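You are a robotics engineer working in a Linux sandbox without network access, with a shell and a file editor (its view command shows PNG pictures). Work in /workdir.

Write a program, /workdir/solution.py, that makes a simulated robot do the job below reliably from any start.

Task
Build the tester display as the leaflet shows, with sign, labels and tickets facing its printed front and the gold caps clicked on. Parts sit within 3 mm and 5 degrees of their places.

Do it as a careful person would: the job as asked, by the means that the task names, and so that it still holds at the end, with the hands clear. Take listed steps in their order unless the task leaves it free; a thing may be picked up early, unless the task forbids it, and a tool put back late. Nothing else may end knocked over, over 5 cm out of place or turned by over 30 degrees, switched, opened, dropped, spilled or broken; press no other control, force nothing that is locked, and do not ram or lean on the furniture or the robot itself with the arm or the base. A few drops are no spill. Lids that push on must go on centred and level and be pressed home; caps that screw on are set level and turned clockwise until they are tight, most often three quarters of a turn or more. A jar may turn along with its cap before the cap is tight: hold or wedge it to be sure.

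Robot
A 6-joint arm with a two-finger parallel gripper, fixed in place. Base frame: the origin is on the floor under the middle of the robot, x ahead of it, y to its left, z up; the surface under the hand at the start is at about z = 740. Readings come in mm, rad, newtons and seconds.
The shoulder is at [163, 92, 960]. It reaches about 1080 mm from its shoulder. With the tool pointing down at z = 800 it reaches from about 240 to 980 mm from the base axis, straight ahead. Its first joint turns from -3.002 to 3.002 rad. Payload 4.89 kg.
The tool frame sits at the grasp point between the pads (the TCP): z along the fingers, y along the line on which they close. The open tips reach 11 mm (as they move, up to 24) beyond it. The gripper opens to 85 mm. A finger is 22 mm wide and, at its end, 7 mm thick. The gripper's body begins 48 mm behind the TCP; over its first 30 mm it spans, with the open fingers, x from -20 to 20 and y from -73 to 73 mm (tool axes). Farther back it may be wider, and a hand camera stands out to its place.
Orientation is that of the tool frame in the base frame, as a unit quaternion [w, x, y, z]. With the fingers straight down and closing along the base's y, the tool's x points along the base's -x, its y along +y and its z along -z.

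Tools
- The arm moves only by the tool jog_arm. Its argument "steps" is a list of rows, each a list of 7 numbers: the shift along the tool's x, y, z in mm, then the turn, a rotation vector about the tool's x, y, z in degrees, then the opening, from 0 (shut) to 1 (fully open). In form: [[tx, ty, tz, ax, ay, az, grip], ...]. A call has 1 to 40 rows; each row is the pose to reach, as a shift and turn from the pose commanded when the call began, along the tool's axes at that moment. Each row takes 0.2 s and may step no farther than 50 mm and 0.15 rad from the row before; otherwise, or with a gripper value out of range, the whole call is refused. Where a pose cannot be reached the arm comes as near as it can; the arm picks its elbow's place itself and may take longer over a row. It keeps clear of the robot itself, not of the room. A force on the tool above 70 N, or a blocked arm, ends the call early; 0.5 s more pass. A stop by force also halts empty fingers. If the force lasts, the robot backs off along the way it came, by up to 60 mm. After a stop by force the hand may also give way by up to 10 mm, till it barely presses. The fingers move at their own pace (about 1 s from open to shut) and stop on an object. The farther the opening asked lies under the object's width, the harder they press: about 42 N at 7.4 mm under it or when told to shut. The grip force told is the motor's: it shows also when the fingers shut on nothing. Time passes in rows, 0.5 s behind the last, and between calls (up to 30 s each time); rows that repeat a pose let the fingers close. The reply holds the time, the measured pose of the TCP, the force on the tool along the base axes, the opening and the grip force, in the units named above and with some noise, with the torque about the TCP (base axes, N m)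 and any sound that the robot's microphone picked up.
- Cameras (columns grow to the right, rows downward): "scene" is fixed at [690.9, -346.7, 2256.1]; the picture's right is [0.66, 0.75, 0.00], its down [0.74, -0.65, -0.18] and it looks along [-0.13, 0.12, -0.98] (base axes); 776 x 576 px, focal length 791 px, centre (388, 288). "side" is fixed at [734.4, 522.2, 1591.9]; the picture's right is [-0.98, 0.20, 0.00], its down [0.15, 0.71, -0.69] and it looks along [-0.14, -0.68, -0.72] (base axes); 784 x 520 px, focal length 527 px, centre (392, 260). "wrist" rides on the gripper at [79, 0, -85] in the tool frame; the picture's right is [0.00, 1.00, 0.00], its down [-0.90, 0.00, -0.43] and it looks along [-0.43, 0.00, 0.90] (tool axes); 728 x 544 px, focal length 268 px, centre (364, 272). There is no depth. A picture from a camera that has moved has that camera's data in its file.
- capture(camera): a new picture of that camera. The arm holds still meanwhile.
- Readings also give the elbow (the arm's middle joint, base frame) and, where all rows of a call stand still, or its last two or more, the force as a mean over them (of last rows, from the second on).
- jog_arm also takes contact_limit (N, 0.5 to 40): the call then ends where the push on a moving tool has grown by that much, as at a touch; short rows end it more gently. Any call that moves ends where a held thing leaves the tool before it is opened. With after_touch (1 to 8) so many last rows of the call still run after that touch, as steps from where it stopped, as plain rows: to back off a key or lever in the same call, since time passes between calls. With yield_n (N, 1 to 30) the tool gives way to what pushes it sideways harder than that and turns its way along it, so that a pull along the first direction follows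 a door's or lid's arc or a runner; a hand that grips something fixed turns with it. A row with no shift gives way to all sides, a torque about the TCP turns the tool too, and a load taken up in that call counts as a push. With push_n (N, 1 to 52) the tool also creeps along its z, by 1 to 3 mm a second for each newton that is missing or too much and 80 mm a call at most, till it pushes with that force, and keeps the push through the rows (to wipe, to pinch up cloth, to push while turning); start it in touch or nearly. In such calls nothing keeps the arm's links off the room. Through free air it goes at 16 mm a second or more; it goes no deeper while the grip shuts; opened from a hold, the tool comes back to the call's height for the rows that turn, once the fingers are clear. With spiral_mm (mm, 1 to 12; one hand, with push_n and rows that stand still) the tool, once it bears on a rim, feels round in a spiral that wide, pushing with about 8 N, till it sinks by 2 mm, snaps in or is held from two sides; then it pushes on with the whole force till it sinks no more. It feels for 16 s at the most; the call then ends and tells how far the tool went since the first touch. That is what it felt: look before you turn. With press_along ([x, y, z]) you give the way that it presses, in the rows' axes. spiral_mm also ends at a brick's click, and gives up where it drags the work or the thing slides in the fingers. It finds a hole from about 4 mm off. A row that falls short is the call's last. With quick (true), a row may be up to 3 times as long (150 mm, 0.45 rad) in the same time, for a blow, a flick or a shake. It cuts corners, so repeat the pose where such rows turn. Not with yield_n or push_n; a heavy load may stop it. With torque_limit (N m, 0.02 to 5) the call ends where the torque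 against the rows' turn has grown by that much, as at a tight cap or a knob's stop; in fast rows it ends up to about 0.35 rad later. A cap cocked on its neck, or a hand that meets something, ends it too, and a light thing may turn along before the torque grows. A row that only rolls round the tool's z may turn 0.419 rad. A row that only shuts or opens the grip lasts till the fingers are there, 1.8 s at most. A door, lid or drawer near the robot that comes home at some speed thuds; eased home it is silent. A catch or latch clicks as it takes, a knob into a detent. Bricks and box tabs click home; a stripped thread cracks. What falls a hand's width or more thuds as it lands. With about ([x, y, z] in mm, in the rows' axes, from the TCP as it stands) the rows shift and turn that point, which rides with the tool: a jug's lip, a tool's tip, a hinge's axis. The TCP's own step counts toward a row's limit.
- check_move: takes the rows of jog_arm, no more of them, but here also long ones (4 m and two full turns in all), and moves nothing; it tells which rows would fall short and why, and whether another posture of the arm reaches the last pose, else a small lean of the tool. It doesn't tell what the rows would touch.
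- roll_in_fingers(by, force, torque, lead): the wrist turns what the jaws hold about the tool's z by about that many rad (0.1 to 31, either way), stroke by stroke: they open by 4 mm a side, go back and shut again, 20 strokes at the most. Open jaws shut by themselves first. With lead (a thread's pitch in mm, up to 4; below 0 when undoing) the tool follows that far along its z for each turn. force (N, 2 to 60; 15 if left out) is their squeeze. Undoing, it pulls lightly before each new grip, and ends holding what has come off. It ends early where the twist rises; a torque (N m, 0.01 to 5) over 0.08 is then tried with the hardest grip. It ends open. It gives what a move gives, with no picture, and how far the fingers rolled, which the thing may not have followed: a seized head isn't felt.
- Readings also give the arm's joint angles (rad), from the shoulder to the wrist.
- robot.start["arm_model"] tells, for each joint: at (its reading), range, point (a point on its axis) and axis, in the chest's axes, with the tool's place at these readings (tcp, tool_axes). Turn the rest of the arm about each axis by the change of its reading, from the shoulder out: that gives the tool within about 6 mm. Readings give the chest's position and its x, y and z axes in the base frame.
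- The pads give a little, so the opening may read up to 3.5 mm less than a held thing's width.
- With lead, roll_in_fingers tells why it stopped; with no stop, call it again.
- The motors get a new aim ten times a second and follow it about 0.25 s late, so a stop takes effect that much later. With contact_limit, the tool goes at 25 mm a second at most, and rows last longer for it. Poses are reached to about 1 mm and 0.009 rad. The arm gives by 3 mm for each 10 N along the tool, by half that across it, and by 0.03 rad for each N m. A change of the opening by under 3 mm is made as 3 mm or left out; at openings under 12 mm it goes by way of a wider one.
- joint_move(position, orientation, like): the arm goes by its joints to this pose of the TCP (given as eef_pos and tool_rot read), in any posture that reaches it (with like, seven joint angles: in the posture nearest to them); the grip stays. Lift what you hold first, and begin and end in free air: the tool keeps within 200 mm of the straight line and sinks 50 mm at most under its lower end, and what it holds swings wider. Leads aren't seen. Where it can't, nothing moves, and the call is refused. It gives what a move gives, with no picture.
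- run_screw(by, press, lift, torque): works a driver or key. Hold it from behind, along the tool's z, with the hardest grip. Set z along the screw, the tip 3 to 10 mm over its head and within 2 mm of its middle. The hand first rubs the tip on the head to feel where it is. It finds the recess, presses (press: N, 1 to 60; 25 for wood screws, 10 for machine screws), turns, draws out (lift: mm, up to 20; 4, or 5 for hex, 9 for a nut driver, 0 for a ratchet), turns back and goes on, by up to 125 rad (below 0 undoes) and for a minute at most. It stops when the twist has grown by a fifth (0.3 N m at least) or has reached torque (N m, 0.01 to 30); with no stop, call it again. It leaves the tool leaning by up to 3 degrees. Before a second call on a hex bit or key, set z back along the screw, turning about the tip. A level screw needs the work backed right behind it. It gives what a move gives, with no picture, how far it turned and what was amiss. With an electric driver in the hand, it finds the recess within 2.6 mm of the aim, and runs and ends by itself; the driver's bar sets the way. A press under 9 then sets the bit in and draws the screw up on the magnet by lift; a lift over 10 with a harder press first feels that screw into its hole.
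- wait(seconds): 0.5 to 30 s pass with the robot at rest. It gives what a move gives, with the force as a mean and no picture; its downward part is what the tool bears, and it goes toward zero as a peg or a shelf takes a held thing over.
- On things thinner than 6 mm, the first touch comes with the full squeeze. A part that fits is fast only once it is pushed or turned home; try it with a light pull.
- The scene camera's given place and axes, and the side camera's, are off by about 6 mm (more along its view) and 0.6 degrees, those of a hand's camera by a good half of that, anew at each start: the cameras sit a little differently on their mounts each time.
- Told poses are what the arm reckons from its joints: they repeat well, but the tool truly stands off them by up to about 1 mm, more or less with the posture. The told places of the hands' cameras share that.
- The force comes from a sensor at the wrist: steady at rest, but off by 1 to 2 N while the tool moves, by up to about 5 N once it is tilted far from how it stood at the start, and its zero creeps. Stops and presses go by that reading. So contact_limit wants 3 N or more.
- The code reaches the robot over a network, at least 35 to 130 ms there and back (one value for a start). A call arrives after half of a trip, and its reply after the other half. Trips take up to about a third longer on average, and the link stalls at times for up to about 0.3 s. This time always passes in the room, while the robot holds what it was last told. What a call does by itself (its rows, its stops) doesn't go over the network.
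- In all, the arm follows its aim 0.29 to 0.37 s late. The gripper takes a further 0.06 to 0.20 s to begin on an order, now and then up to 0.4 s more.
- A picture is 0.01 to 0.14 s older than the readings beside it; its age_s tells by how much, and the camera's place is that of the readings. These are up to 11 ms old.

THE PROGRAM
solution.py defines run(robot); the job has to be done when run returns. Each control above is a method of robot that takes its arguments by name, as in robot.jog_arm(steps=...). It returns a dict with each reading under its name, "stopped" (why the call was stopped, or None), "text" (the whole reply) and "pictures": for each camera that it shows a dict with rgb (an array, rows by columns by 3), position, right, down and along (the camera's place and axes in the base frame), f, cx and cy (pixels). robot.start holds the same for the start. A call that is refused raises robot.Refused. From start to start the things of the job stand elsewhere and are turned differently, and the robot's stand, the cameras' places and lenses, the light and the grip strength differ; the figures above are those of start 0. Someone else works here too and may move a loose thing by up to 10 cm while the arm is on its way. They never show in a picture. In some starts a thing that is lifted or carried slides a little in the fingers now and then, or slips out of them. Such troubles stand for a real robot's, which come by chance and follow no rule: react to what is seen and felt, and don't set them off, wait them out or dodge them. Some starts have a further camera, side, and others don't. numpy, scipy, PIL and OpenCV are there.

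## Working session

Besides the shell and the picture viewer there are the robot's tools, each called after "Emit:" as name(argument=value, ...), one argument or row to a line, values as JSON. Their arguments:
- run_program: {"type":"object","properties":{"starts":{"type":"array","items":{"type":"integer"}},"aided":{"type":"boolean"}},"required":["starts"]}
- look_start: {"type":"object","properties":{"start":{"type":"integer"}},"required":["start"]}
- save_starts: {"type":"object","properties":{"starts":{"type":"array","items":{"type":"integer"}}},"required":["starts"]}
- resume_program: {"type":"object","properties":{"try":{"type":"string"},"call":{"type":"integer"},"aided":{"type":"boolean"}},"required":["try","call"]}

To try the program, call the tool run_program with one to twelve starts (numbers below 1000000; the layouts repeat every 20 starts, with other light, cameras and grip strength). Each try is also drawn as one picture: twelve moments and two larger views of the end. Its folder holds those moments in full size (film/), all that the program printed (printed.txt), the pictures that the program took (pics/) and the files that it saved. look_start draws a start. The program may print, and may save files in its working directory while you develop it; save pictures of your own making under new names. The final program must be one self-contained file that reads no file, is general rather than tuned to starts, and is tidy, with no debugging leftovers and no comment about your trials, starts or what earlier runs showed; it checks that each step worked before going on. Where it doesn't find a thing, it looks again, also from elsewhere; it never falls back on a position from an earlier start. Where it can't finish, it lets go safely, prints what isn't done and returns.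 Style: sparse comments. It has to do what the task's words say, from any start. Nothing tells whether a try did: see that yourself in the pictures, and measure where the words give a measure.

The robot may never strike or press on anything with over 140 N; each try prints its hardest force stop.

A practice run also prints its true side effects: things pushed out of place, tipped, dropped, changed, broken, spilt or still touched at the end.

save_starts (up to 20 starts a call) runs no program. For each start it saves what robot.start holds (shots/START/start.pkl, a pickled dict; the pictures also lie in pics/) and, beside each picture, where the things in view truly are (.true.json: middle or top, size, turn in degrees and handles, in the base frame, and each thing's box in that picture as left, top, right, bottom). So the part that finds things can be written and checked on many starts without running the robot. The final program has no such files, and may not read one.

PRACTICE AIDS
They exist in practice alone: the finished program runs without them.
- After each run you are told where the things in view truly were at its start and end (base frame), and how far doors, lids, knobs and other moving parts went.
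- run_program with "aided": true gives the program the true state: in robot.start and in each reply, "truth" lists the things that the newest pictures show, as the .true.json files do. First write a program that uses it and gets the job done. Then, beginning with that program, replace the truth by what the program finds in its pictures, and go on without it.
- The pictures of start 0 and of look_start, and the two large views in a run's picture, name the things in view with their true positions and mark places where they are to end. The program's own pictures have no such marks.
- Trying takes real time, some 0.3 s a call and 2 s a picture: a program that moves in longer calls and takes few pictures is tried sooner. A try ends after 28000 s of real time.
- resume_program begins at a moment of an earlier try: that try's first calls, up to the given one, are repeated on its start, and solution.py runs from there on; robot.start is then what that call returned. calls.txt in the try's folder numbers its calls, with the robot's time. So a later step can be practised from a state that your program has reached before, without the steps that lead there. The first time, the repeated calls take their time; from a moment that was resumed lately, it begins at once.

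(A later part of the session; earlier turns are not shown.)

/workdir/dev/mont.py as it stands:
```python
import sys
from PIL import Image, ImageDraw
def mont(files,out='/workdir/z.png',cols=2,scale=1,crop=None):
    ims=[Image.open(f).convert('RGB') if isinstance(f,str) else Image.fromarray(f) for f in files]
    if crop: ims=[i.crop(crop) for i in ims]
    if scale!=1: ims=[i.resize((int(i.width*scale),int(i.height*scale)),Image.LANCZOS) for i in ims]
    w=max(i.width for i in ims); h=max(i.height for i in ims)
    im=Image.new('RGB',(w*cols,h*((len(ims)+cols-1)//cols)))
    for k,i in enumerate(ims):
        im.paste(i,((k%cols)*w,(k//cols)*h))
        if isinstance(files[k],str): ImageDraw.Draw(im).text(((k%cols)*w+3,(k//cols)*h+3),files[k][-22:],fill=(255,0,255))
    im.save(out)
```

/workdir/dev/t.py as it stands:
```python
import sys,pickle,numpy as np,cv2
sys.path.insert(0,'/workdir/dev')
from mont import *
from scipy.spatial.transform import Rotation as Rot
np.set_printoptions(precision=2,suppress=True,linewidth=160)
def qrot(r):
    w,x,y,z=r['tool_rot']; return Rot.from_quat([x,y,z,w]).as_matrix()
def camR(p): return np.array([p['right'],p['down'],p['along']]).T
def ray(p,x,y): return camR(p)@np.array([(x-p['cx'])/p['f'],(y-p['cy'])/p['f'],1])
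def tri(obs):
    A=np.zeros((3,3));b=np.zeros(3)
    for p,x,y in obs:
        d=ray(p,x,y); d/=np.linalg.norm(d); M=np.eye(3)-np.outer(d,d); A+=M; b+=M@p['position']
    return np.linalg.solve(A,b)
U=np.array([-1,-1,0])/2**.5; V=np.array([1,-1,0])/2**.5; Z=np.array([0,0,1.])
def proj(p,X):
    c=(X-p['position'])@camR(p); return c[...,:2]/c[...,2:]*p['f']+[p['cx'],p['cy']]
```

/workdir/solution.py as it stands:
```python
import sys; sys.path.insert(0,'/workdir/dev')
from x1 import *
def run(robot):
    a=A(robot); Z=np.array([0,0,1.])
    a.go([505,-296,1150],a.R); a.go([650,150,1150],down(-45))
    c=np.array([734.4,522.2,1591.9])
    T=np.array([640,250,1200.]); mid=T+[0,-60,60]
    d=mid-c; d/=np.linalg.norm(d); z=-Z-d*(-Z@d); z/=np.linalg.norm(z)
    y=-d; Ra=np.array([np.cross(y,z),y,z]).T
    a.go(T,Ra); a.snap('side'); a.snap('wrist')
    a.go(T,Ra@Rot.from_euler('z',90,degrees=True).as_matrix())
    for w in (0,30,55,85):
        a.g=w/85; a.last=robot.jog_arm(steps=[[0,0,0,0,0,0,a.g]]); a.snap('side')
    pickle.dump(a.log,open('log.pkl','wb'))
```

View /workdir/z.png

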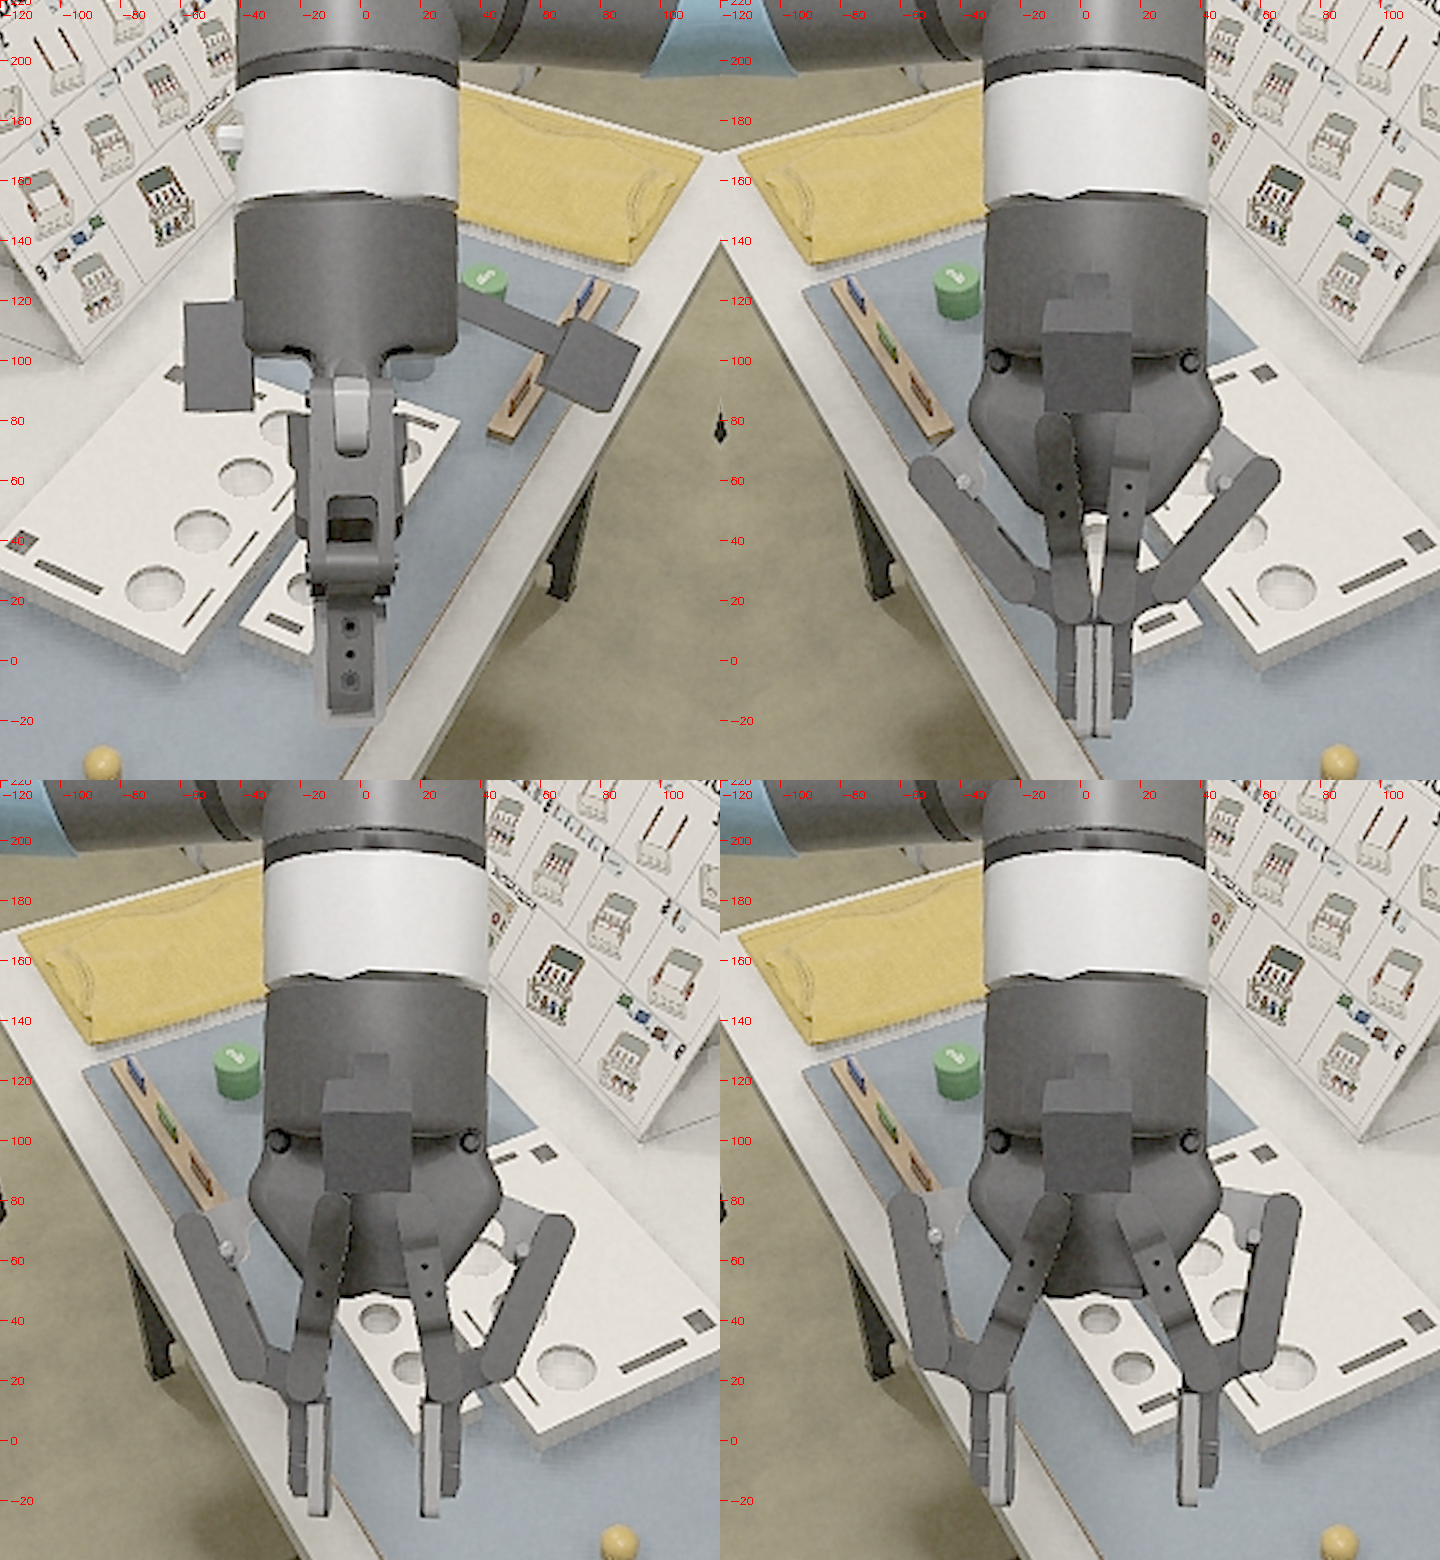

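```bash
cd /workdir
cat > dev/p1.py <<'EOF'
"""Builds the tester display from the kit on the mat, step by step as its leaflet shows.

Lengths are in mm and angles in degrees. Poses are 4 x 4 matrices. A part's frame sits in
the middle of its foot, with x to the right, y to the back and z up.
"""
import itertools

import cv2
import numpy as np
from scipy.ndimage import gaussian_filter1d, maximum_filter
from scipy.optimize import least_squares
from scipy.spatial.transform import Rotation

inv = np.linalg.inv
norm = np.linalg.norm
UP = np.array([0.0, 0.0, 1.0])


class Trouble(Exception):
    """A step went wrong; it may be worth another attempt."""


# ---------------------------------------------------------------- geometry

def frame(rotation=np.eye(3), origin=(0, 0, 0)):
    pose = np.eye(4)
    pose[:3, :3], pose[:3, 3] = rotation, origin
    return pose


def shift(x=0.0, y=0.0, z=0.0):
    return frame(origin=(x, y, z))


def turn(x=0.0, y=0.0, z=0.0):
    return frame(Rotation.from_rotvec([x, y, z], degrees=True).as_matrix())


def twist(six):
    return shift(*six[:3]) @ turn(*six[3:])


def untwist(pose):
    return np.r_[pose[:3, 3], Rotation.from_matrix(pose[:3, :3]).as_rotvec(degrees=True)]


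def apply(pose, points):
    return np.asarray(points, float) @ pose[:3, :3].T + pose[:3, 3]


def unit(vector):
    return vector / np.maximum(norm(vector, axis=-1, keepdims=True), 1e-9)


def wrap(angle, period=360.0):
    return (angle + period / 2) % period - period / 2


def heading(pose):
    return np.degrees(np.arctan2(pose[1, 0], pose[0, 0]))


def tilt(pose):
    return np.degrees(np.arccos(np.clip(pose[2, 2], -1, 1)))


def standing(origin, yaw):
    return shift(*origin) @ turn(z=yaw)


def raised(pose, height):
    return shift(z=height) @ pose


def pointing_down(yaw=0.0, lean=0.0):
    """Tool turn; at yaw 0 the camera is in front, and lean tips the hand to the camera's side."""
    return turn(z=yaw) @ frame([[0, -1, 0], [-1, 0, 0], [0, 0, -1]]) @ turn(y=-lean)


class Solid:
    """A box, or an upright cylinder, between two corners."""

    def __init__(self, low, high, round_=False, pose=np.eye(4)):
        low, high = np.minimum(low, high), np.maximum(low, high)
        self.half, self.round = (high - low) / 2, round_
        self.pose = pose @ shift(*(low + high) / 2)

    def at(self, pose, grow=0.0):
        return Solid(-self.half - grow, self.half + grow, self.round, pose @ self.pose)

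    def local(self, points):
        return (points - self.pose[:3, 3]) @ self.pose[:3, :3]

    def distance(self, points):
        q = np.abs(self.local(points))
        if self.round:
            q = np.stack([np.hypot(q[:, 0], q[:, 1]), q[:, 2]], 1) - self.half[1:]
        else:
            q = q - self.half
        return norm(np.maximum(q, 0), axis=1) + np.minimum(q.max(1), 0)

    def hides(self, eye, points):
        start = self.local(eye)
        way = self.local(points) - start
        way[np.abs(way) < 1e-9] = 1e-9
        a, b = (-self.half - start) / way, (self.half - start) / way
        enter, leave = np.minimum(a, b), np.maximum(a, b)
        if self.round:
            square = (way[:, :2] ** 2).sum(1)
            middle = -way[:, :2] @ start[:2] / square
            chord = middle ** 2 - (start[:2] @ start[:2] - self.half[0] ** 2) / square
            chord = np.sign(chord) * np.sqrt(np.abs(chord))
            enter[:, :2], leave[:, :2] = (middle - chord)[:, None], (middle + chord)[:, None]
        return np.maximum(enter.max(1), 0) < np.minimum(leave.min(1), 1)

    def surface(self, spacing):
        axes = [np.linspace(-h, h, int(np.ceil(2 * h / spacing)) + 1) for h in self.half]
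        grid = np.stack(np.meshgrid(*axes), -1).reshape(-1, 3)
        grid = grid[(np.abs(grid) > self.half - 1e-6).any(1)]
        if self.round:
            grid[:, :2] = unit(grid[:, :2]) * np.abs(grid[:, :2]).max(1, keepdims=True)
        return apply(self.pose, grid)


def block(width, depth, bottom, top, x=0.0, y=0.0):
    return Solid((x - width / 2, y - depth / 2, bottom), (x + width / 2, y + depth / 2, top))


def drum(radius, bottom, top):
    return Solid((-radius, -radius, bottom), (radius, radius, top), True)


# Edge samples are rows of: point, tangent, the normals of the two faces that meet there.

def line(a, b, first, second=None, spacing=2.5):
    a, b = np.array(a, float), np.array(b, float)
    length = norm(b - a)
    end = min(1.5, length / 3)
    along = np.linspace(end, length - end, max(2, int(length / spacing)))[:, None]
    rest = np.r_[unit(b - a), first, first if second is None else second]
    return np.hstack([a + along * unit(b - a), np.tile(rest, (len(along), 1))])


def loop(corners, normal=UP, spacing=2.5):
    return np.vstack([line(a, b, normal, spacing=spacing)
                      for a, b in zip(corners, np.roll(corners, -1, 0))])


def rectangle(width, depth, z, x=0.0, y=0.0, hole=False, spacing=2.5):
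    corners = [(x + a * width / 2, y + b * depth / 2, z)
               for a, b in ((-1, -1), (1, -1), (1, 1), (-1, 1))]
    return loop(corners[::-1] if hole else corners, spacing=spacing)


def circle(radius, z, x=0.0, y=0.0, hole=False, face=UP, count=40):
    angle = np.arange(count) * 2 * np.pi / count
    out = np.c_[np.cos(angle), np.sin(angle), 0 * angle]
    flat = np.tile(face, (count, 1))
    return np.hstack([radius * out + (x, y, z), np.cross(UP, out) * (-1 if hole else 1),
                      flat, flat if hole else out])


def prism(corners, across, spacing=2.5):
    """Edges of a polygon that is drawn out to both sides by the vector across."""
    corners, across = np.array(corners, float), np.array(across, float)
    following = np.roll(corners, -1, 0)
    sense = np.sign(np.cross(corners, following).sum(0) @ across)
    outward = sense * unit(np.cross(following - corners, across))
    edges = []
    for i, (a, b) in enumerate(zip(corners, following)):
        edges += [line(a + s * across, b + s * across, outward[i], s * unit(across), spacing)
                  for s in (-1, 1)]
        edges.append(line(a - across, a + across, outward[i], outward[i - 1], 0.8))
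    return np.vstack(edges)


class Shape:
    """A part's solids and edges. With bright, its face is brighter than what borders it."""

    def __init__(self, solids, edges, bright=False):
        self.solids, self.edges, self.bright = solids, np.vstack(edges), bright
        self.height = max(s.pose[2, 3] + s.half[2] for s in solids)
        self.skin = np.vstack([s.surface(6) for s in solids])

    def outline(self, eye):
        """Points and tangents of the edges that show from eye."""
        sight = unit(eye - self.edges[:, :3])
        facing = np.maximum((sight * self.edges[:, 6:9]).sum(1), (sight * self.edges[:, 9:]).sum(1))
        found = [self.edges[facing > 0.02, :6]]
        off_axis = norm(eye[:2])
        for solid in self.solids:
            if solid.round and off_axis > 1.3 * solid.half[0]:
                for side in (-1, 1):
                    angle = np.arctan2(eye[1], eye[0]) + side * np.arccos(solid.half[0] / off_axis)
                    point = solid.pose[:3, 3] + solid.half[0] * np.r_[np.cos(angle), np.sin(angle), 0]
                    found.append(line(point - solid.half * UP, point + solid.half * UP, UP)[:, :6])
        found = np.vstack(found)
        for solid in self.solids:
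            found = found[~solid.at(np.eye(4), -0.4).hides(eye, found[:, :3])]
        return found[:, :3], found[:, 3:]


EOF
cat > dev/p3.py <<'EOF'
# ---------------------------------------------------------------- seeing

class View:
    """A picture with its camera. For the hand camera also the tool's pose and the hand's outline."""

    def __init__(self, picture):
        self.rgb = np.asarray(picture["rgb"], np.float32)
        axes = np.array([picture["right"], picture["down"], picture["along"]], float).T
        self.told = frame(Rotation.from_matrix(axes).as_matrix(), picture["position"])
        self.camera, self.tool, self.blockers = self.told, None, []
        self.focal = picture["f"]
        self.centre = np.array([picture["cx"], picture["cy"]]) - 0.5

    def project(self, points, camera=None):
        camera = self.camera if camera is None else camera
        local = (points - camera[:3, 3]) @ camera[:3, :3]
        return local[..., :2] / np.maximum(local[..., 2:], 1e-3) * self.focal + self.centre

    def shows(self, points, blockers=(), border=4):
        pixels = self.project(points)
        size = np.array(self.rgb.shape[1::-1])
        seen = ((pixels > border) & (pixels < size - border)).all(1)
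        for solid in (*self.blockers, *blockers):
            seen &= ~solid.hides(self.camera[:3, 3], points)
        return seen

    def sample(self, pixels, image=None):
        image = self.rgb if image is None else image
        flat = np.clip(pixels, -9, 9999).astype(np.float32).reshape(len(pixels), -1, 2)
        values = cv2.remap(image, flat[..., 0], flat[..., 1], cv2.INTER_LINEAR,
                           borderMode=cv2.BORDER_REPLICATE)
        return values.reshape(pixels.shape[:-1] + image.shape[2:])

    def colours(self, points):
        return self.sample(self.project(points))


class Trace:
    """The picture's edges that lie across a shape's outline, within reach pixels of it."""
    STEP = 0.25

    def __init__(self, view, shape, pose, reach, blockers=(), floor=-np.inf):
        points, tangents = shape.outline(apply(inv(pose), view.camera[:3, 3]))
        world = apply(pose, points)
        pixels = view.project(world)
        along = view.project(apply(pose, points + 0.1 * tangents)) - pixels
        depth = norm(world - view.camera[:3, 3], axis=1)
        keep = view.shows(world, blockers) & (world[:, 2] > floor)
        keep &= norm(along, axis=1) * depth / view.focal > 0.015
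        self.view, self.points, self.pixels = view, points[keep], pixels[keep]
        along = unit(along[keep])
        self.normals = np.c_[along[:, 1], -along[:, 0]]
        self.offsets = np.arange(-np.ceil(reach) - 2, np.ceil(reach) + 2.01, self.STEP)
        self.peaks = self.where = np.zeros((0, len(self.offsets)))
        if not keep.any():
            return
        across = self.pixels[:, None] + self.offsets[:, None] * self.normals[:, None]
        profile = sum(view.sample(across + k * along[:, None]) for k in (-1, 0, 1)) / 3
        slope = gaussian_filter1d(profile, 0.6 / self.STEP, axis=1, order=1) / self.STEP
        slope = slope.mean(2) if shape.bright else np.sqrt((slope ** 2).mean(2))
        before, after = np.roll(slope, 1, 1), np.roll(slope, -1, 1)
        level = np.maximum(slope - 1.5, 0)
        self.peaks = np.where((slope > before) & (slope >= after), level / (level + 3), 0)
        bend = np.minimum(before - 2 * slope + after, -1e-6)
        self.where = self.offsets + self.STEP * np.clip((before - after) / (2 * bend), -1, 1)

    def jacobian(self, pose, axes):
        """Pixels across each edge for one mm or degree of each of the six motions about axes."""
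        moved = [axes @ twist(0.05 * e) @ inv(axes) @ pose for e in np.eye(6)]
        return np.stack([((self.view.project(apply(m, self.points)) - self.pixels)
                          * self.normals).sum(1) / 0.05 for m in moved], 1)

    def nearest(self, reach):
        """Offset and strength of the likeliest edge for each sample."""
        score = self.peaks * np.exp(-(self.offsets / reach) ** 2) * (np.abs(self.offsets) < 1.5 * reach)
        rows, best = np.arange(len(score)), score.argmax(1)
        return self.where[rows, best], self.peaks[rows, best] * (score[rows, best] > 0)


def vote(shape, pose, views, span, axes, **hidden):
    """The motion within span that lays most of the outline on edges."""
    span = np.array(span, float)
    rates = [Trace(view, shape, pose, 0, **hidden).jacobian(pose, axes) for view in views]
    if not sum(map(len, rates)):
        return np.zeros(6)
    typical = np.percentile(np.abs(np.vstack(rates)), 85, axis=0)
    cell = max(0.7, (np.prod((2 * span * typical + 1)[span > 0]) / 12000) ** (1 / (span > 0).sum()))
    steps = [np.linspace(-s, s, 2 * int(np.ceil(s * t / cell)) + 1) for s, t in zip(span, typical)]
    grid = np.array(list(itertools.product(*steps)), np.float32)
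    score = np.zeros(len(grid))
    for view, rate in zip(views, rates):
        if len(rate):
            trace = Trace(view, shape, pose, min(90, (np.abs(rate) @ span).max()), **hidden)
            spread = gaussian_filter1d(trace.peaks, cell / Trace.STEP, axis=1).astype(np.float32)
            for row in range(0, len(rate), 1 + len(rate) // 400):
                index = (grid @ rate[row] - trace.offsets[0]) / Trace.STEP + 0.5
                score += spread[row].take(index.astype(int), mode="clip")
    return grid[score.argmax()].astype(float)


def fit(shape, pose, views, span, loose, axes=None, **hidden):
    """Lays a shape on the pictures. Returns its pose and the share of its outline that is borne out.

    span is how far to search and loose how far to trust each of the six motions about axes.
    """
    own = axes is None
    axes = pose if own else axes
    start, span, loose = pose, np.array(span, float), np.array(loose, float)
    motion = vote(shape, pose, views, span, axes, **hidden) if span.any() else np.zeros(6)
    stiffness = 1 / np.maximum(loose, 1e-4) ** 2
    share = 0.0
    for reach in (2.5, 2.0, 1.5, 1.2, 1.2):
        here = axes @ twist(motion)
        pose = here @ inv(axes) @ start
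        traces = [Trace(view, shape, pose, 1.5 * reach, **hidden) for view in views]
        traces = [trace for trace in traces if len(trace.points)]
        if sum(len(trace.points) for trace in traces) < 12:
            return pose, 0.0
        rate = np.vstack([trace.jacobian(pose, here) for trace in traces])
        offset, strength = np.hstack([trace.nearest(reach) for trace in traces])
        step = np.zeros(6)
        for _ in range(4):
            miss = offset - rate @ step
            weight = strength ** 2 / (1 + (3 * miss / reach) ** 2)
            step = np.linalg.solve(rate.T * weight @ rate + np.diag(stiffness),
                                   rate.T * weight @ offset - stiffness * motion)
        motion = untwist(twist(motion) @ twist(step))
        share = np.mean((np.abs(offset - rate @ step) < 0.8) & (strength > 0.25))
    return axes @ twist(motion) @ inv(axes) @ start, share


EOF
cat > dev/m4.py <<'EOF'
exec(open('/workdir/dev/p1.py').read()+open('/workdir/dev/p3.py').read())
import pickle,sys
sys.path.insert(0,'/workdir/dev')
from mont import mont
np.set_printoptions(precision=2,suppress=True,linewidth=160)
x=pickle.load(open('dev/x0.pkl','rb')); cal=twist([x[f'c{i}'] for i in range(6)])
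def load(run):
    out=[]
    for r,c in pickle.load(open(f'runs/{run}/log.pkl','rb')):
        v=View(list(c['pictures'].values())[0]); v.camera=v.told@cal
        w,a,b,c_=r['tool_rot']; v.tool=frame(Rotation.from_quat([a,b,c_,w]).as_matrix(),r['eef_pos']); h=r['width']/2
        tip=24.3-.94*(57.15-np.sqrt(57.15**2-(h-4.9)**2))
        v.blockers=[s.at(v.tool,1) for k in(-1,1) for s in (Solid((-11,k*h,tip-38),(11,k*(h+13),tip)),Solid((-20,k*h,-80),(20,k*70,tip-36)))]+[Solid((-22,-45,-100),(22,45,-48)).at(v.tool)]
        out.append(v)
    return out
A=load('004_start0'); B=load('005_start0')
M=standing((873,-78,0),-135)
def overlay(v,shape,pose,size=70,s=3,**h):
    t=Trace(v,shape,pose,1,**h); c=np.median(t.pixels,0).astype(int) if len(t.pixels) else np.array([364,272]); c=np.clip(c,size,[728-size,544-size])
    a=cv2.resize(np.clip(v.rgb,0,255).astype(np.uint8)[c[1]-size:c[1]+size,c[0]-size:c[0]+size],None,fx=s,fy=s,interpolation=cv2.INTER_CUBIC)
    for p in ((t.pixels-c+size+.5)*s-.5).round().astype(int): cv2.circle(a,tuple(map(int,p)),0,(255,0,0),-1)
    return a
def dims(name,make,d0,pose,views,loose=(9,9,0,0,0,0),span=(8,8,0,0,0,0),show=None,**h):
    d=np.array(d0,float); pose,q=fit(make(*d),pose,views,span,loose,**h)
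    for it in range(6):
        reach=2.5 if it<3 else 1.3
        T=[Trace(v,make(*d),pose,4,**h) for v in views]; J=[];O=[];S=[]
        for t in T:
            if not len(t.points): continue
            cols=[]
            for k in range(len(d)):
                e=d.copy(); e[k]+=.01; P=make(*e).outline(apply(inv(pose),t.view.camera[:3,3]))[0]
                nn=P[((t.points[:,None]-P[None])**2).sum(2).argmin(1)]
                cols.append(np.clip(((t.view.project(apply(pose,nn))-t.pixels)*t.normals).sum(1)/.01,-5,5))
            J.append(np.c_[t.jacobian(pose,pose),np.array(cols).T]); o,s=t.nearest(reach); O.append(o); S.append(s)
        J=np.vstack(J);O=np.hstack(O);S=np.hstack(S); st=np.zeros(J.shape[1]); K=np.diag(np.r_[1/np.maximum(loose,1e-4)**2,np.ones(len(d))*.3])
        for _ in range(5):
            w=S**2/(1+(3*(O-J@st)/reach)**2); st=np.linalg.solve(J.T*w@J+K,J.T*w@O)
        pose=pose@twist(st[:6]); d+=st[6:]
    print(name,'dims',d,'pose',untwist(inv(M)@pose),'share',[round(fit(make(*d),pose,[v],[0]*6,[0]*6,**h)[1],2) for v in views])
    return [overlay(v,make(*d),pose,**h) for v in (show or views)[:4]]
def post(H,pr,pt,gx,gm): 
    e=prism([(-10,-9,H/2),(10,-9,H/2),(10,9,H/2),(-10,9,H/2)],(0,0,H/2)); e=e[~((e[:,0]>9.9)&(abs(e[:,1])<gm)&(e[:,2]>H-.1))]
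    return Shape([block(20,18,0,H),drum(pr,H,pt)],[e,line((10,-gm,H),(gx,-gm,H),UP,spacing=.8),line((10,gm,H),(gx,gm,H),UP,spacing=.8),line((gx,-gm,H),(gx,gm,H),UP,spacing=.8)])
def support(sh,top,tw,w,t): return Shape([block(t,w,0,sh),block(t,tw,sh,top)],[prism([(0,-w/2,0),(0,w/2,0),(0,w/2,sh),(0,tw/2,sh),(0,tw/2,top),(0,-tw/2,top),(0,-tw/2,sh),(0,-w/2,sh)],(t/2,0,0))])
def sign(W,th,w,H,gw,gt): return Shape([block(W,3,0,th),block(w,3,th,H)],[prism([(-W/2,0,0),(W/2,0,0),(W/2,0,th),(w/2,0,th),(w/2,0,H),(-w/2,0,H),(-w/2,0,th),(-W/2,0,th)],(0,1.5,0)),line((-gw/2,-1.5,1),(-gw/2,-1.5,th),(0,-1,0)),line((gw/2,-1.5,1),(gw/2,-1.5,th),(0,-1,0))])
def pot(r,h): return Shape([drum(r,0,h)],[circle(r,h),circle(r,0,face=-UP)])
def cup(r,h,ri): return Shape([drum(r,0,h)],[circle(r,h),circle(r,0,face=-UP)])
def tester(r,s,rc,h): return Shape([drum(r,3,s),drum(rc,s+8,h)],[circle(rc,h)])
def cap(r,h,top):
    a=np.radians([25,45,65]); return Shape([drum(r,0,h)],[circle(r,0,face=-UP),circle(r,h,face=-UP)])
def ticket(w,h,t): return Shape([block(w,t,0,h)],[prism([(-w/2,0,0),(w/2,0,0),(w/2,0,h),(-w/2,0,h)],(0,t/2,0))])
if __name__=='__main__':
    o=[]
    o+=dims('post',post,(210,3,219,4,3.5),M@shift(-34.5,-122.5,752.6),[A[17],A[25],A[15],A[16],A[14],A[18],B[17]],loose=(9,9,0,1,1,1),floor=772)
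    o+=dims('support',support,(68,86,28,58,8),M@shift(-35,-217.5,752.6),[A[19],A[20],A[21],A[14],A[15],A[17]],loose=(9,9,0,1,1,1),floor=765)
    o+=dims('sign',sign,(206,58,184,88,180,88),M@shift(0,-2,752.6)@turn(x=-3),[A[23],A[24],A[25],A[20],A[21],A[14]],loose=(9,9,0,3,1,1),floor=767)
    o+=dims('ticket',ticket,(40,28,3),M@shift(605,-252,752.6),[A[10],A[11],B[13],B[14],A[8]],loose=(9,9,0,3,1,1),floor=760)
    mont(o,'z.png',cols=4); o=[]
    o+=dims('pot',pot,(21.5,36),M@shift(643,-168,748.6),[A[8],A[10],B[12],B[14],B[13],B[11]])
    o+=dims('tester',tester,(15,66,10.5,88),M@shift(570,-7,748.6),[A[9],A[8],B[8],B[11],B[12]])
    o+=dims('cup',cup,(21.5,50,20),M@shift(531,-150,748.6),[A[8],B[12],B[11],A[0],A[6]],span=(20,20,0,0,0,0))
    o+=dims('cap',cap,(12,12,22),M@shift(62,-215,748.6),[A[12],A[13],B[15],A[21],A[20],A[19]],span=(20,20,0,0,0,0))
    mont(o,'z1.png',cols=4)
EOF
time python3 dev/m4.py
```

```text
post dims [209.26   3.21 219.     3.97   3.87] pose [ -34.26 -122.33  752.6    -0.02    0.03   -0.4 ] share [np.float64(0.86), np.float64(0.95), np.float64(0.9), np.float64(0.98), np.float64(0.95), np.float64(0.8), np.float64(0.97)]
support dims [65.56 83.64 27.95 57.73  7.87] pose [ -34.23 -217.47  752.6    -0.04    0.08    0.05] share [np.float64(0.81), np.float64(0.91), np.float64(0.97), np.float64(1.0), np.float64(0.85), np.float64(0.91)]
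sign dims [205.42  57.75 179.31  87.31 178.88  88.  ] pose [  1.24  -2.3  752.6   -2.61  -0.11   0.05] share [np.float64(0.69), np.float64(0.8), np.float64(0.94), np.float64(0.02), np.float64(1.0), np.float64(0.92)]
ticket dims [39.78 27.62  3.14] pose [ 605.53 -252.81  752.6     0.24   -0.18   -0.09] share [np.float64(0.86), np.float64(0.65), np.float64(1.0), np.float64(0.85), np.float64(0.88)]
pot dims [20.07 35.91] pose [ 643.54 -168.87  748.6    -0.      0.      0.  ] share [np.float64(0.78), np.float64(0.79), np.float64(0.76), np.float64(0.65), np.float64(0.59), np.float64(0.77)]
tester dims [14.93 66.   10.43 86.55] pose [570.77  -7.95 748.6    0.    -0.     0.  ] share [np.float64(0.86), np.float64(0.84), np.float64(0.84), np.float64(0.78), np.float64(0.78)]
cup dims [20.29 45.43 20.  ] pose [ 538.3 -148.2  748.6   -0.     0.     0. ] share [np.float64(0.7), np.float64(0.64), np.float64(0.59), np.float64(0.72), np.float64(0.73)]
cap dims [12.47 12.88 22.  ] pose [  60.91 -222.25  748.6     0.     -0.     -0.  ] share [np.float64(0.75), np.float64(0.8), np.float64(0.52), np.float64(0.67), np.float64(0.83), np.float64(0.8)]
real	0m12.550s
user	0m11.574s
sys	0m0.631s
```

View /workdir/z1.png

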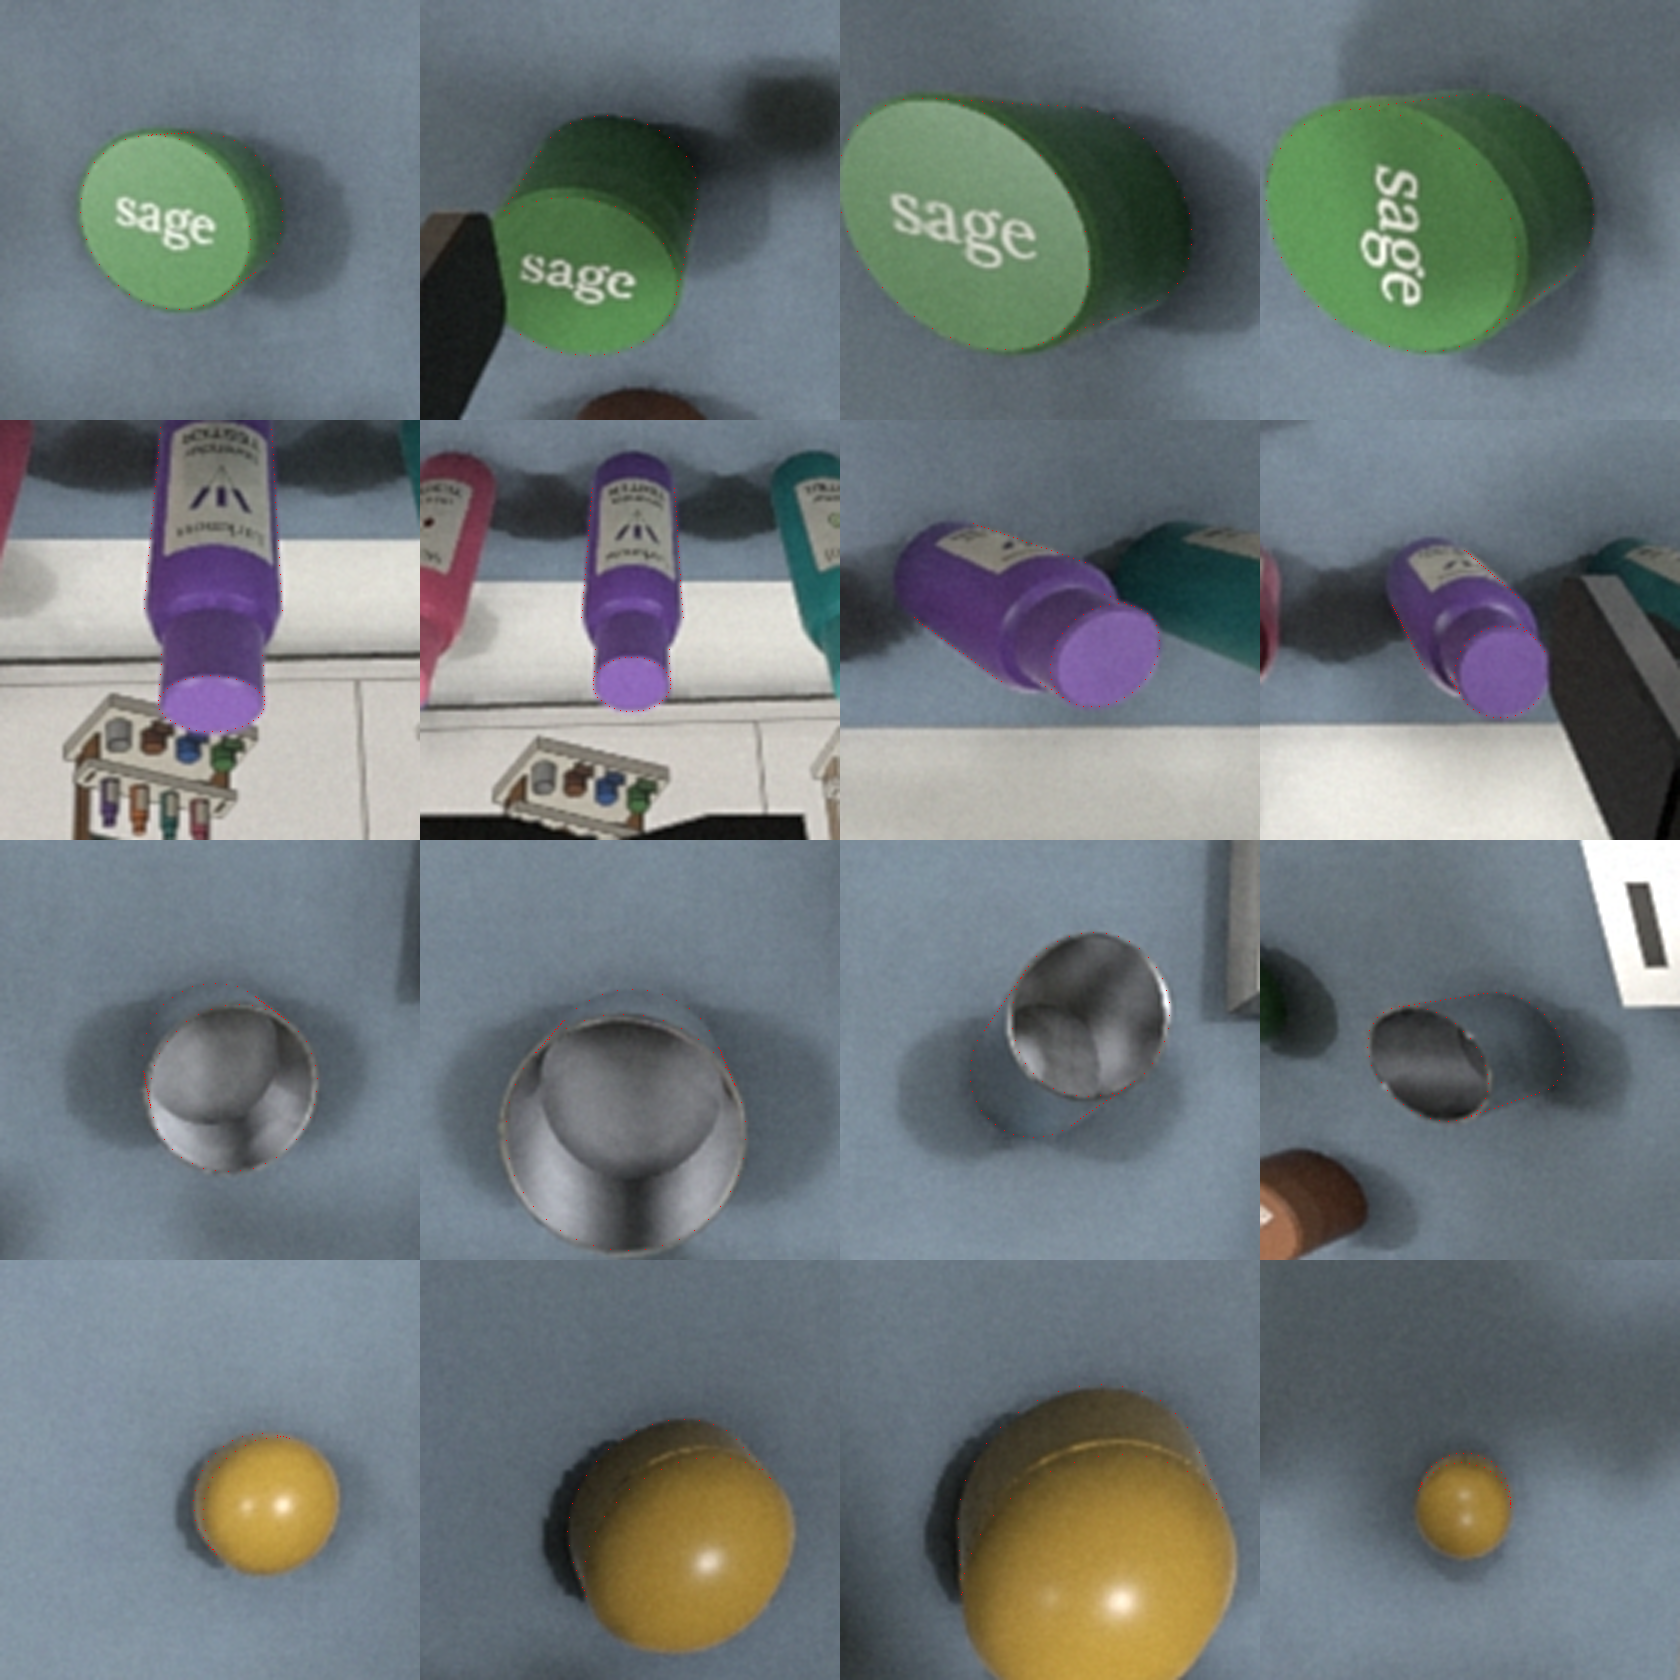

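```bash
cd /workdir; python3 - <<'EOF'
s=open('dev/p1.py').read()
s=s.replace('''    def __init__(self, solids, edges, bright=False):
        self.solids, self.edges, self.bright = solids, np.vstack(edges), bright
        self.height = max(s.pose[2, 3] + s.half[2] for s in solids)
        self.skin = np.vstack([s.surface(6) for s in solids])
''','''    def __init__(self, solids, edges, bright=False, dome=None):
        self.solids, self.edges, self.bright, self.dome = solids, np.vstack(edges), bright, dome
        self.bulk = solids + ([drum(dome[1], dome[0], sum(dome))] if dome else [])
        self.height = max(s.pose[2, 3] + s.half[2] for s in self.bulk)
        self.skin = np.vstack([s.surface(6) for s in self.bulk])
''')
s=s.replace('''        found = np.vstack(found)
''','''        if self.dome:
            centre, radius = self.dome[0] * UP, self.dome[1]
            sight, sine = unit(eye - centre), radius / norm(eye - centre)
            side = unit(np.cross(sight, (1.0, 0.01, 0.0)))
            rim = circle(radius * np.sqrt(1 - sine ** 2), radius * sine)[:, :6].reshape(-1, 2, 3)
            rim = (rim @ [side, np.cross(sight, side), sight]).reshape(-1, 6)
            found.append(rim[rim[:, 2] > 0] + np.r_[centre, 0, 0, 0])
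        found = np.vstack(found)
''')
open('dev/p1.py','w').write(s)
EOF
cat > dev/m5.py <<'EOF'
from m4 import *
def cap(r,h,zc,rd): return Shape([drum(r,0,h)],[circle(r,0,face=-UP)],dome=(zc,rd))
def pot(r,rl,h,rt): return Shape([drum(r,0,24),drum(rl,26,h-1)],[circle(rt,h),circle(r,0,face=-UP)])
def mat(w,d): return Shape([block(w,d,-9,0)],[rectangle(w,d,0,spacing=8)])
def tester(r,s,rc,h,b): return Shape([drum(r,3,s),drum(rc,s+8,h)],[circle(rc,h),circle(r,b,face=-UP)])
o=[]
o+=dims('cap',cap,(12.4,13,12,12),M@shift(61,-222,748.6),[A[12],A[13],B[15],A[21],A[20],A[19],A[5],A[23]])
o+=dims('pot',pot,(20,20.5,36,20),M@shift(643,-168,748.6),[A[8],A[10],B[12],B[14],B[13],B[11]])
o+=dims('tester',tester,(15,66,10.5,86.5,1),M@shift(570.8,-8,748.6),[A[9],A[8],B[8],B[11],B[12]])
dims('mat',mat,(870,320),M@shift(305,-127,748.6),[A[0],A[8],A[14],A[15],A[17],B[8],B[9],B[10],B[11],B[13],A[24]],loose=(9,9,1,0,0,1),span=(25,25,0,0,0,0))
# label unwrap
def unwrap(v,pose,r=15):
    a,z=np.meshgrid(np.radians(np.arange(-180,180,1.)),np.arange(75,0,-.5))
    P=np.stack([r*np.sin(a),-r*np.cos(a),z],-1); im=v.colours(apply(pose,P.reshape(-1,3)).reshape(P.shape))
    e=apply(inv(pose),v.camera[:3,3]); vis=(unit(e-P)[...,:2]*P[...,:2]/r).sum(-1)>0.05
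    im=(im*vis[...,None]).clip(0,255).astype(np.uint8); im[::20,:6]=255; im[:4,::10]=255; im[:10,180]=255
    return np.pad(im,((0,60),(30,30),(0,0)))
T=Shape([drum(15,3,66),drum(10.5,74,86.5)],[circle(10.5,86.5)])
un=[]
for u,yaw in((505,-12),(570,-6),(635,8),(700,15)):
    p,q=fit(T,M@shift(u,-7,748.6),[A[9],A[8],B[11]],(5,5,0,0,0,0),(9,9,0,0,0,0)); print(untwist(inv(M)@p),q)
    un.append(np.vstack([unwrap(A[9],p@turn(z=yaw)),unwrap(B[12],p@turn(z=yaw))]))
mont(o[:8]+un,'z1.png',cols=4)
for n,(i,x,y) in {'leafletL':((9,),0,0)}.items(): pass
import t as tt
L=pickle.load(open('runs/005_start0/log.pkl','rb')); P=[list(l[1]['pictures'].values())[0] for l in L]
La=pickle.load(open('runs/004_start0/log.pkl','rb'))
s0=pickle.load(open('shots/0/start.pkl','rb'))['pictures']
def hit(p,x,y,z): d=tt.ray(p,x,y); return p['position']+d*(z-p['position'][2])/d[2]
print('leaflet foot',apply(inv(M),hit(s0['side'],334,215,740)),apply(inv(M),hit(s0['scene'],338,466,740)),apply(inv(M),hit(s0['scene'],112,461,740)))
c=apply(inv(M),hit(s0['scene'],338,466,740)); d=inv(M)[:3,:3]@tt.ray(s0['side'],269,102); e=apply(inv(M),s0['side']['position']); print('top',e+d*(c[0]-e[0])/d[0])
for s,(x,y) in {17:(1365-800,146),5:(1462-800,325),7:(1460-800,1036-600),19:(1296-800,730-600),16:(686,220),8:(678,322),10:(680,929-600),2:(660,935-600),14:(636,725-600),4:(672,301)}.items():
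    import json
    sg=[t for t in json.load(open(f'shots/{s}/pics/000_scene.true.json'))['things']+json.load(open(f'shots/{s}/pics/000_side.true.json'))['things'] if t['name']=='header sign'][0]
    p=pickle.load(open(f'shots/{s}/start.pkl','rb'))['pictures']['scene']; print(s,apply(inv(standing((*sg['centre'][:2],0),-135)),hit(p,x,y,740))[:2],end='; ')
EOF
python3 dev/m5.py | sed 's/np.float64//g'
```

```text
cap dims [12.32 13.   10.85 12.57] pose [  61.02 -222.33  748.6     0.      0.     -0.  ] share [(0.9), (0.84), (0.82), (0.98), (0.86), (0.96), (0.86), 0.0]
pot dims [20.51 20.96 35.87 19.98] pose [ 643.55 -168.79  748.6    -0.      0.     -0.  ] share [(0.9), (0.93), (0.91), (0.63), (0.64), (0.76)]
tester dims [14.9  66.   10.43 86.53  1.46] pose [570.77  -7.92 748.6    0.    -0.     0.  ] share [(0.86), (0.84), (0.86), (0.8), (0.86)]
mat dims [866.08 320.64] pose [ 306.63 -126.76  747.82    0.     -0.     -0.03] share [(0.56), (0.53), (0.46), (0.5), (0.64), (0.36), (0.23), (0.52), (0.56), (1.0), (0.4)]
[505.66  -7.97 748.6    0.     0.     0.  ] 0.8855721393034826
[570.74  -8.   748.6   -0.     0.     0.  ] 0.8503401360544217
[635.83  -8.14 748.6   -0.     0.    -0.  ] 0.9282868525896414
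[700.35  -8.24 748.6   -0.    -0.     0.  ] 0.8055555555555556
leaflet foot [406.87 126.07 740.  ] [408.34 130.92 740.  ] [831.56 146.76 740.  ]
top [408.34 281.87 994.21]
17 [688.91  56.16]; 5 [770.49  98.05]; 7 [847.71  94.23]; 19 [652.99  62.55]; 16 [865.06 131.58]; 8 [796.87 100.62]; 10 [781.77 164.21]; 2 [704.48  88.66]; 14 [868.    93.91]; 4 [755.45 163.79]; 
```

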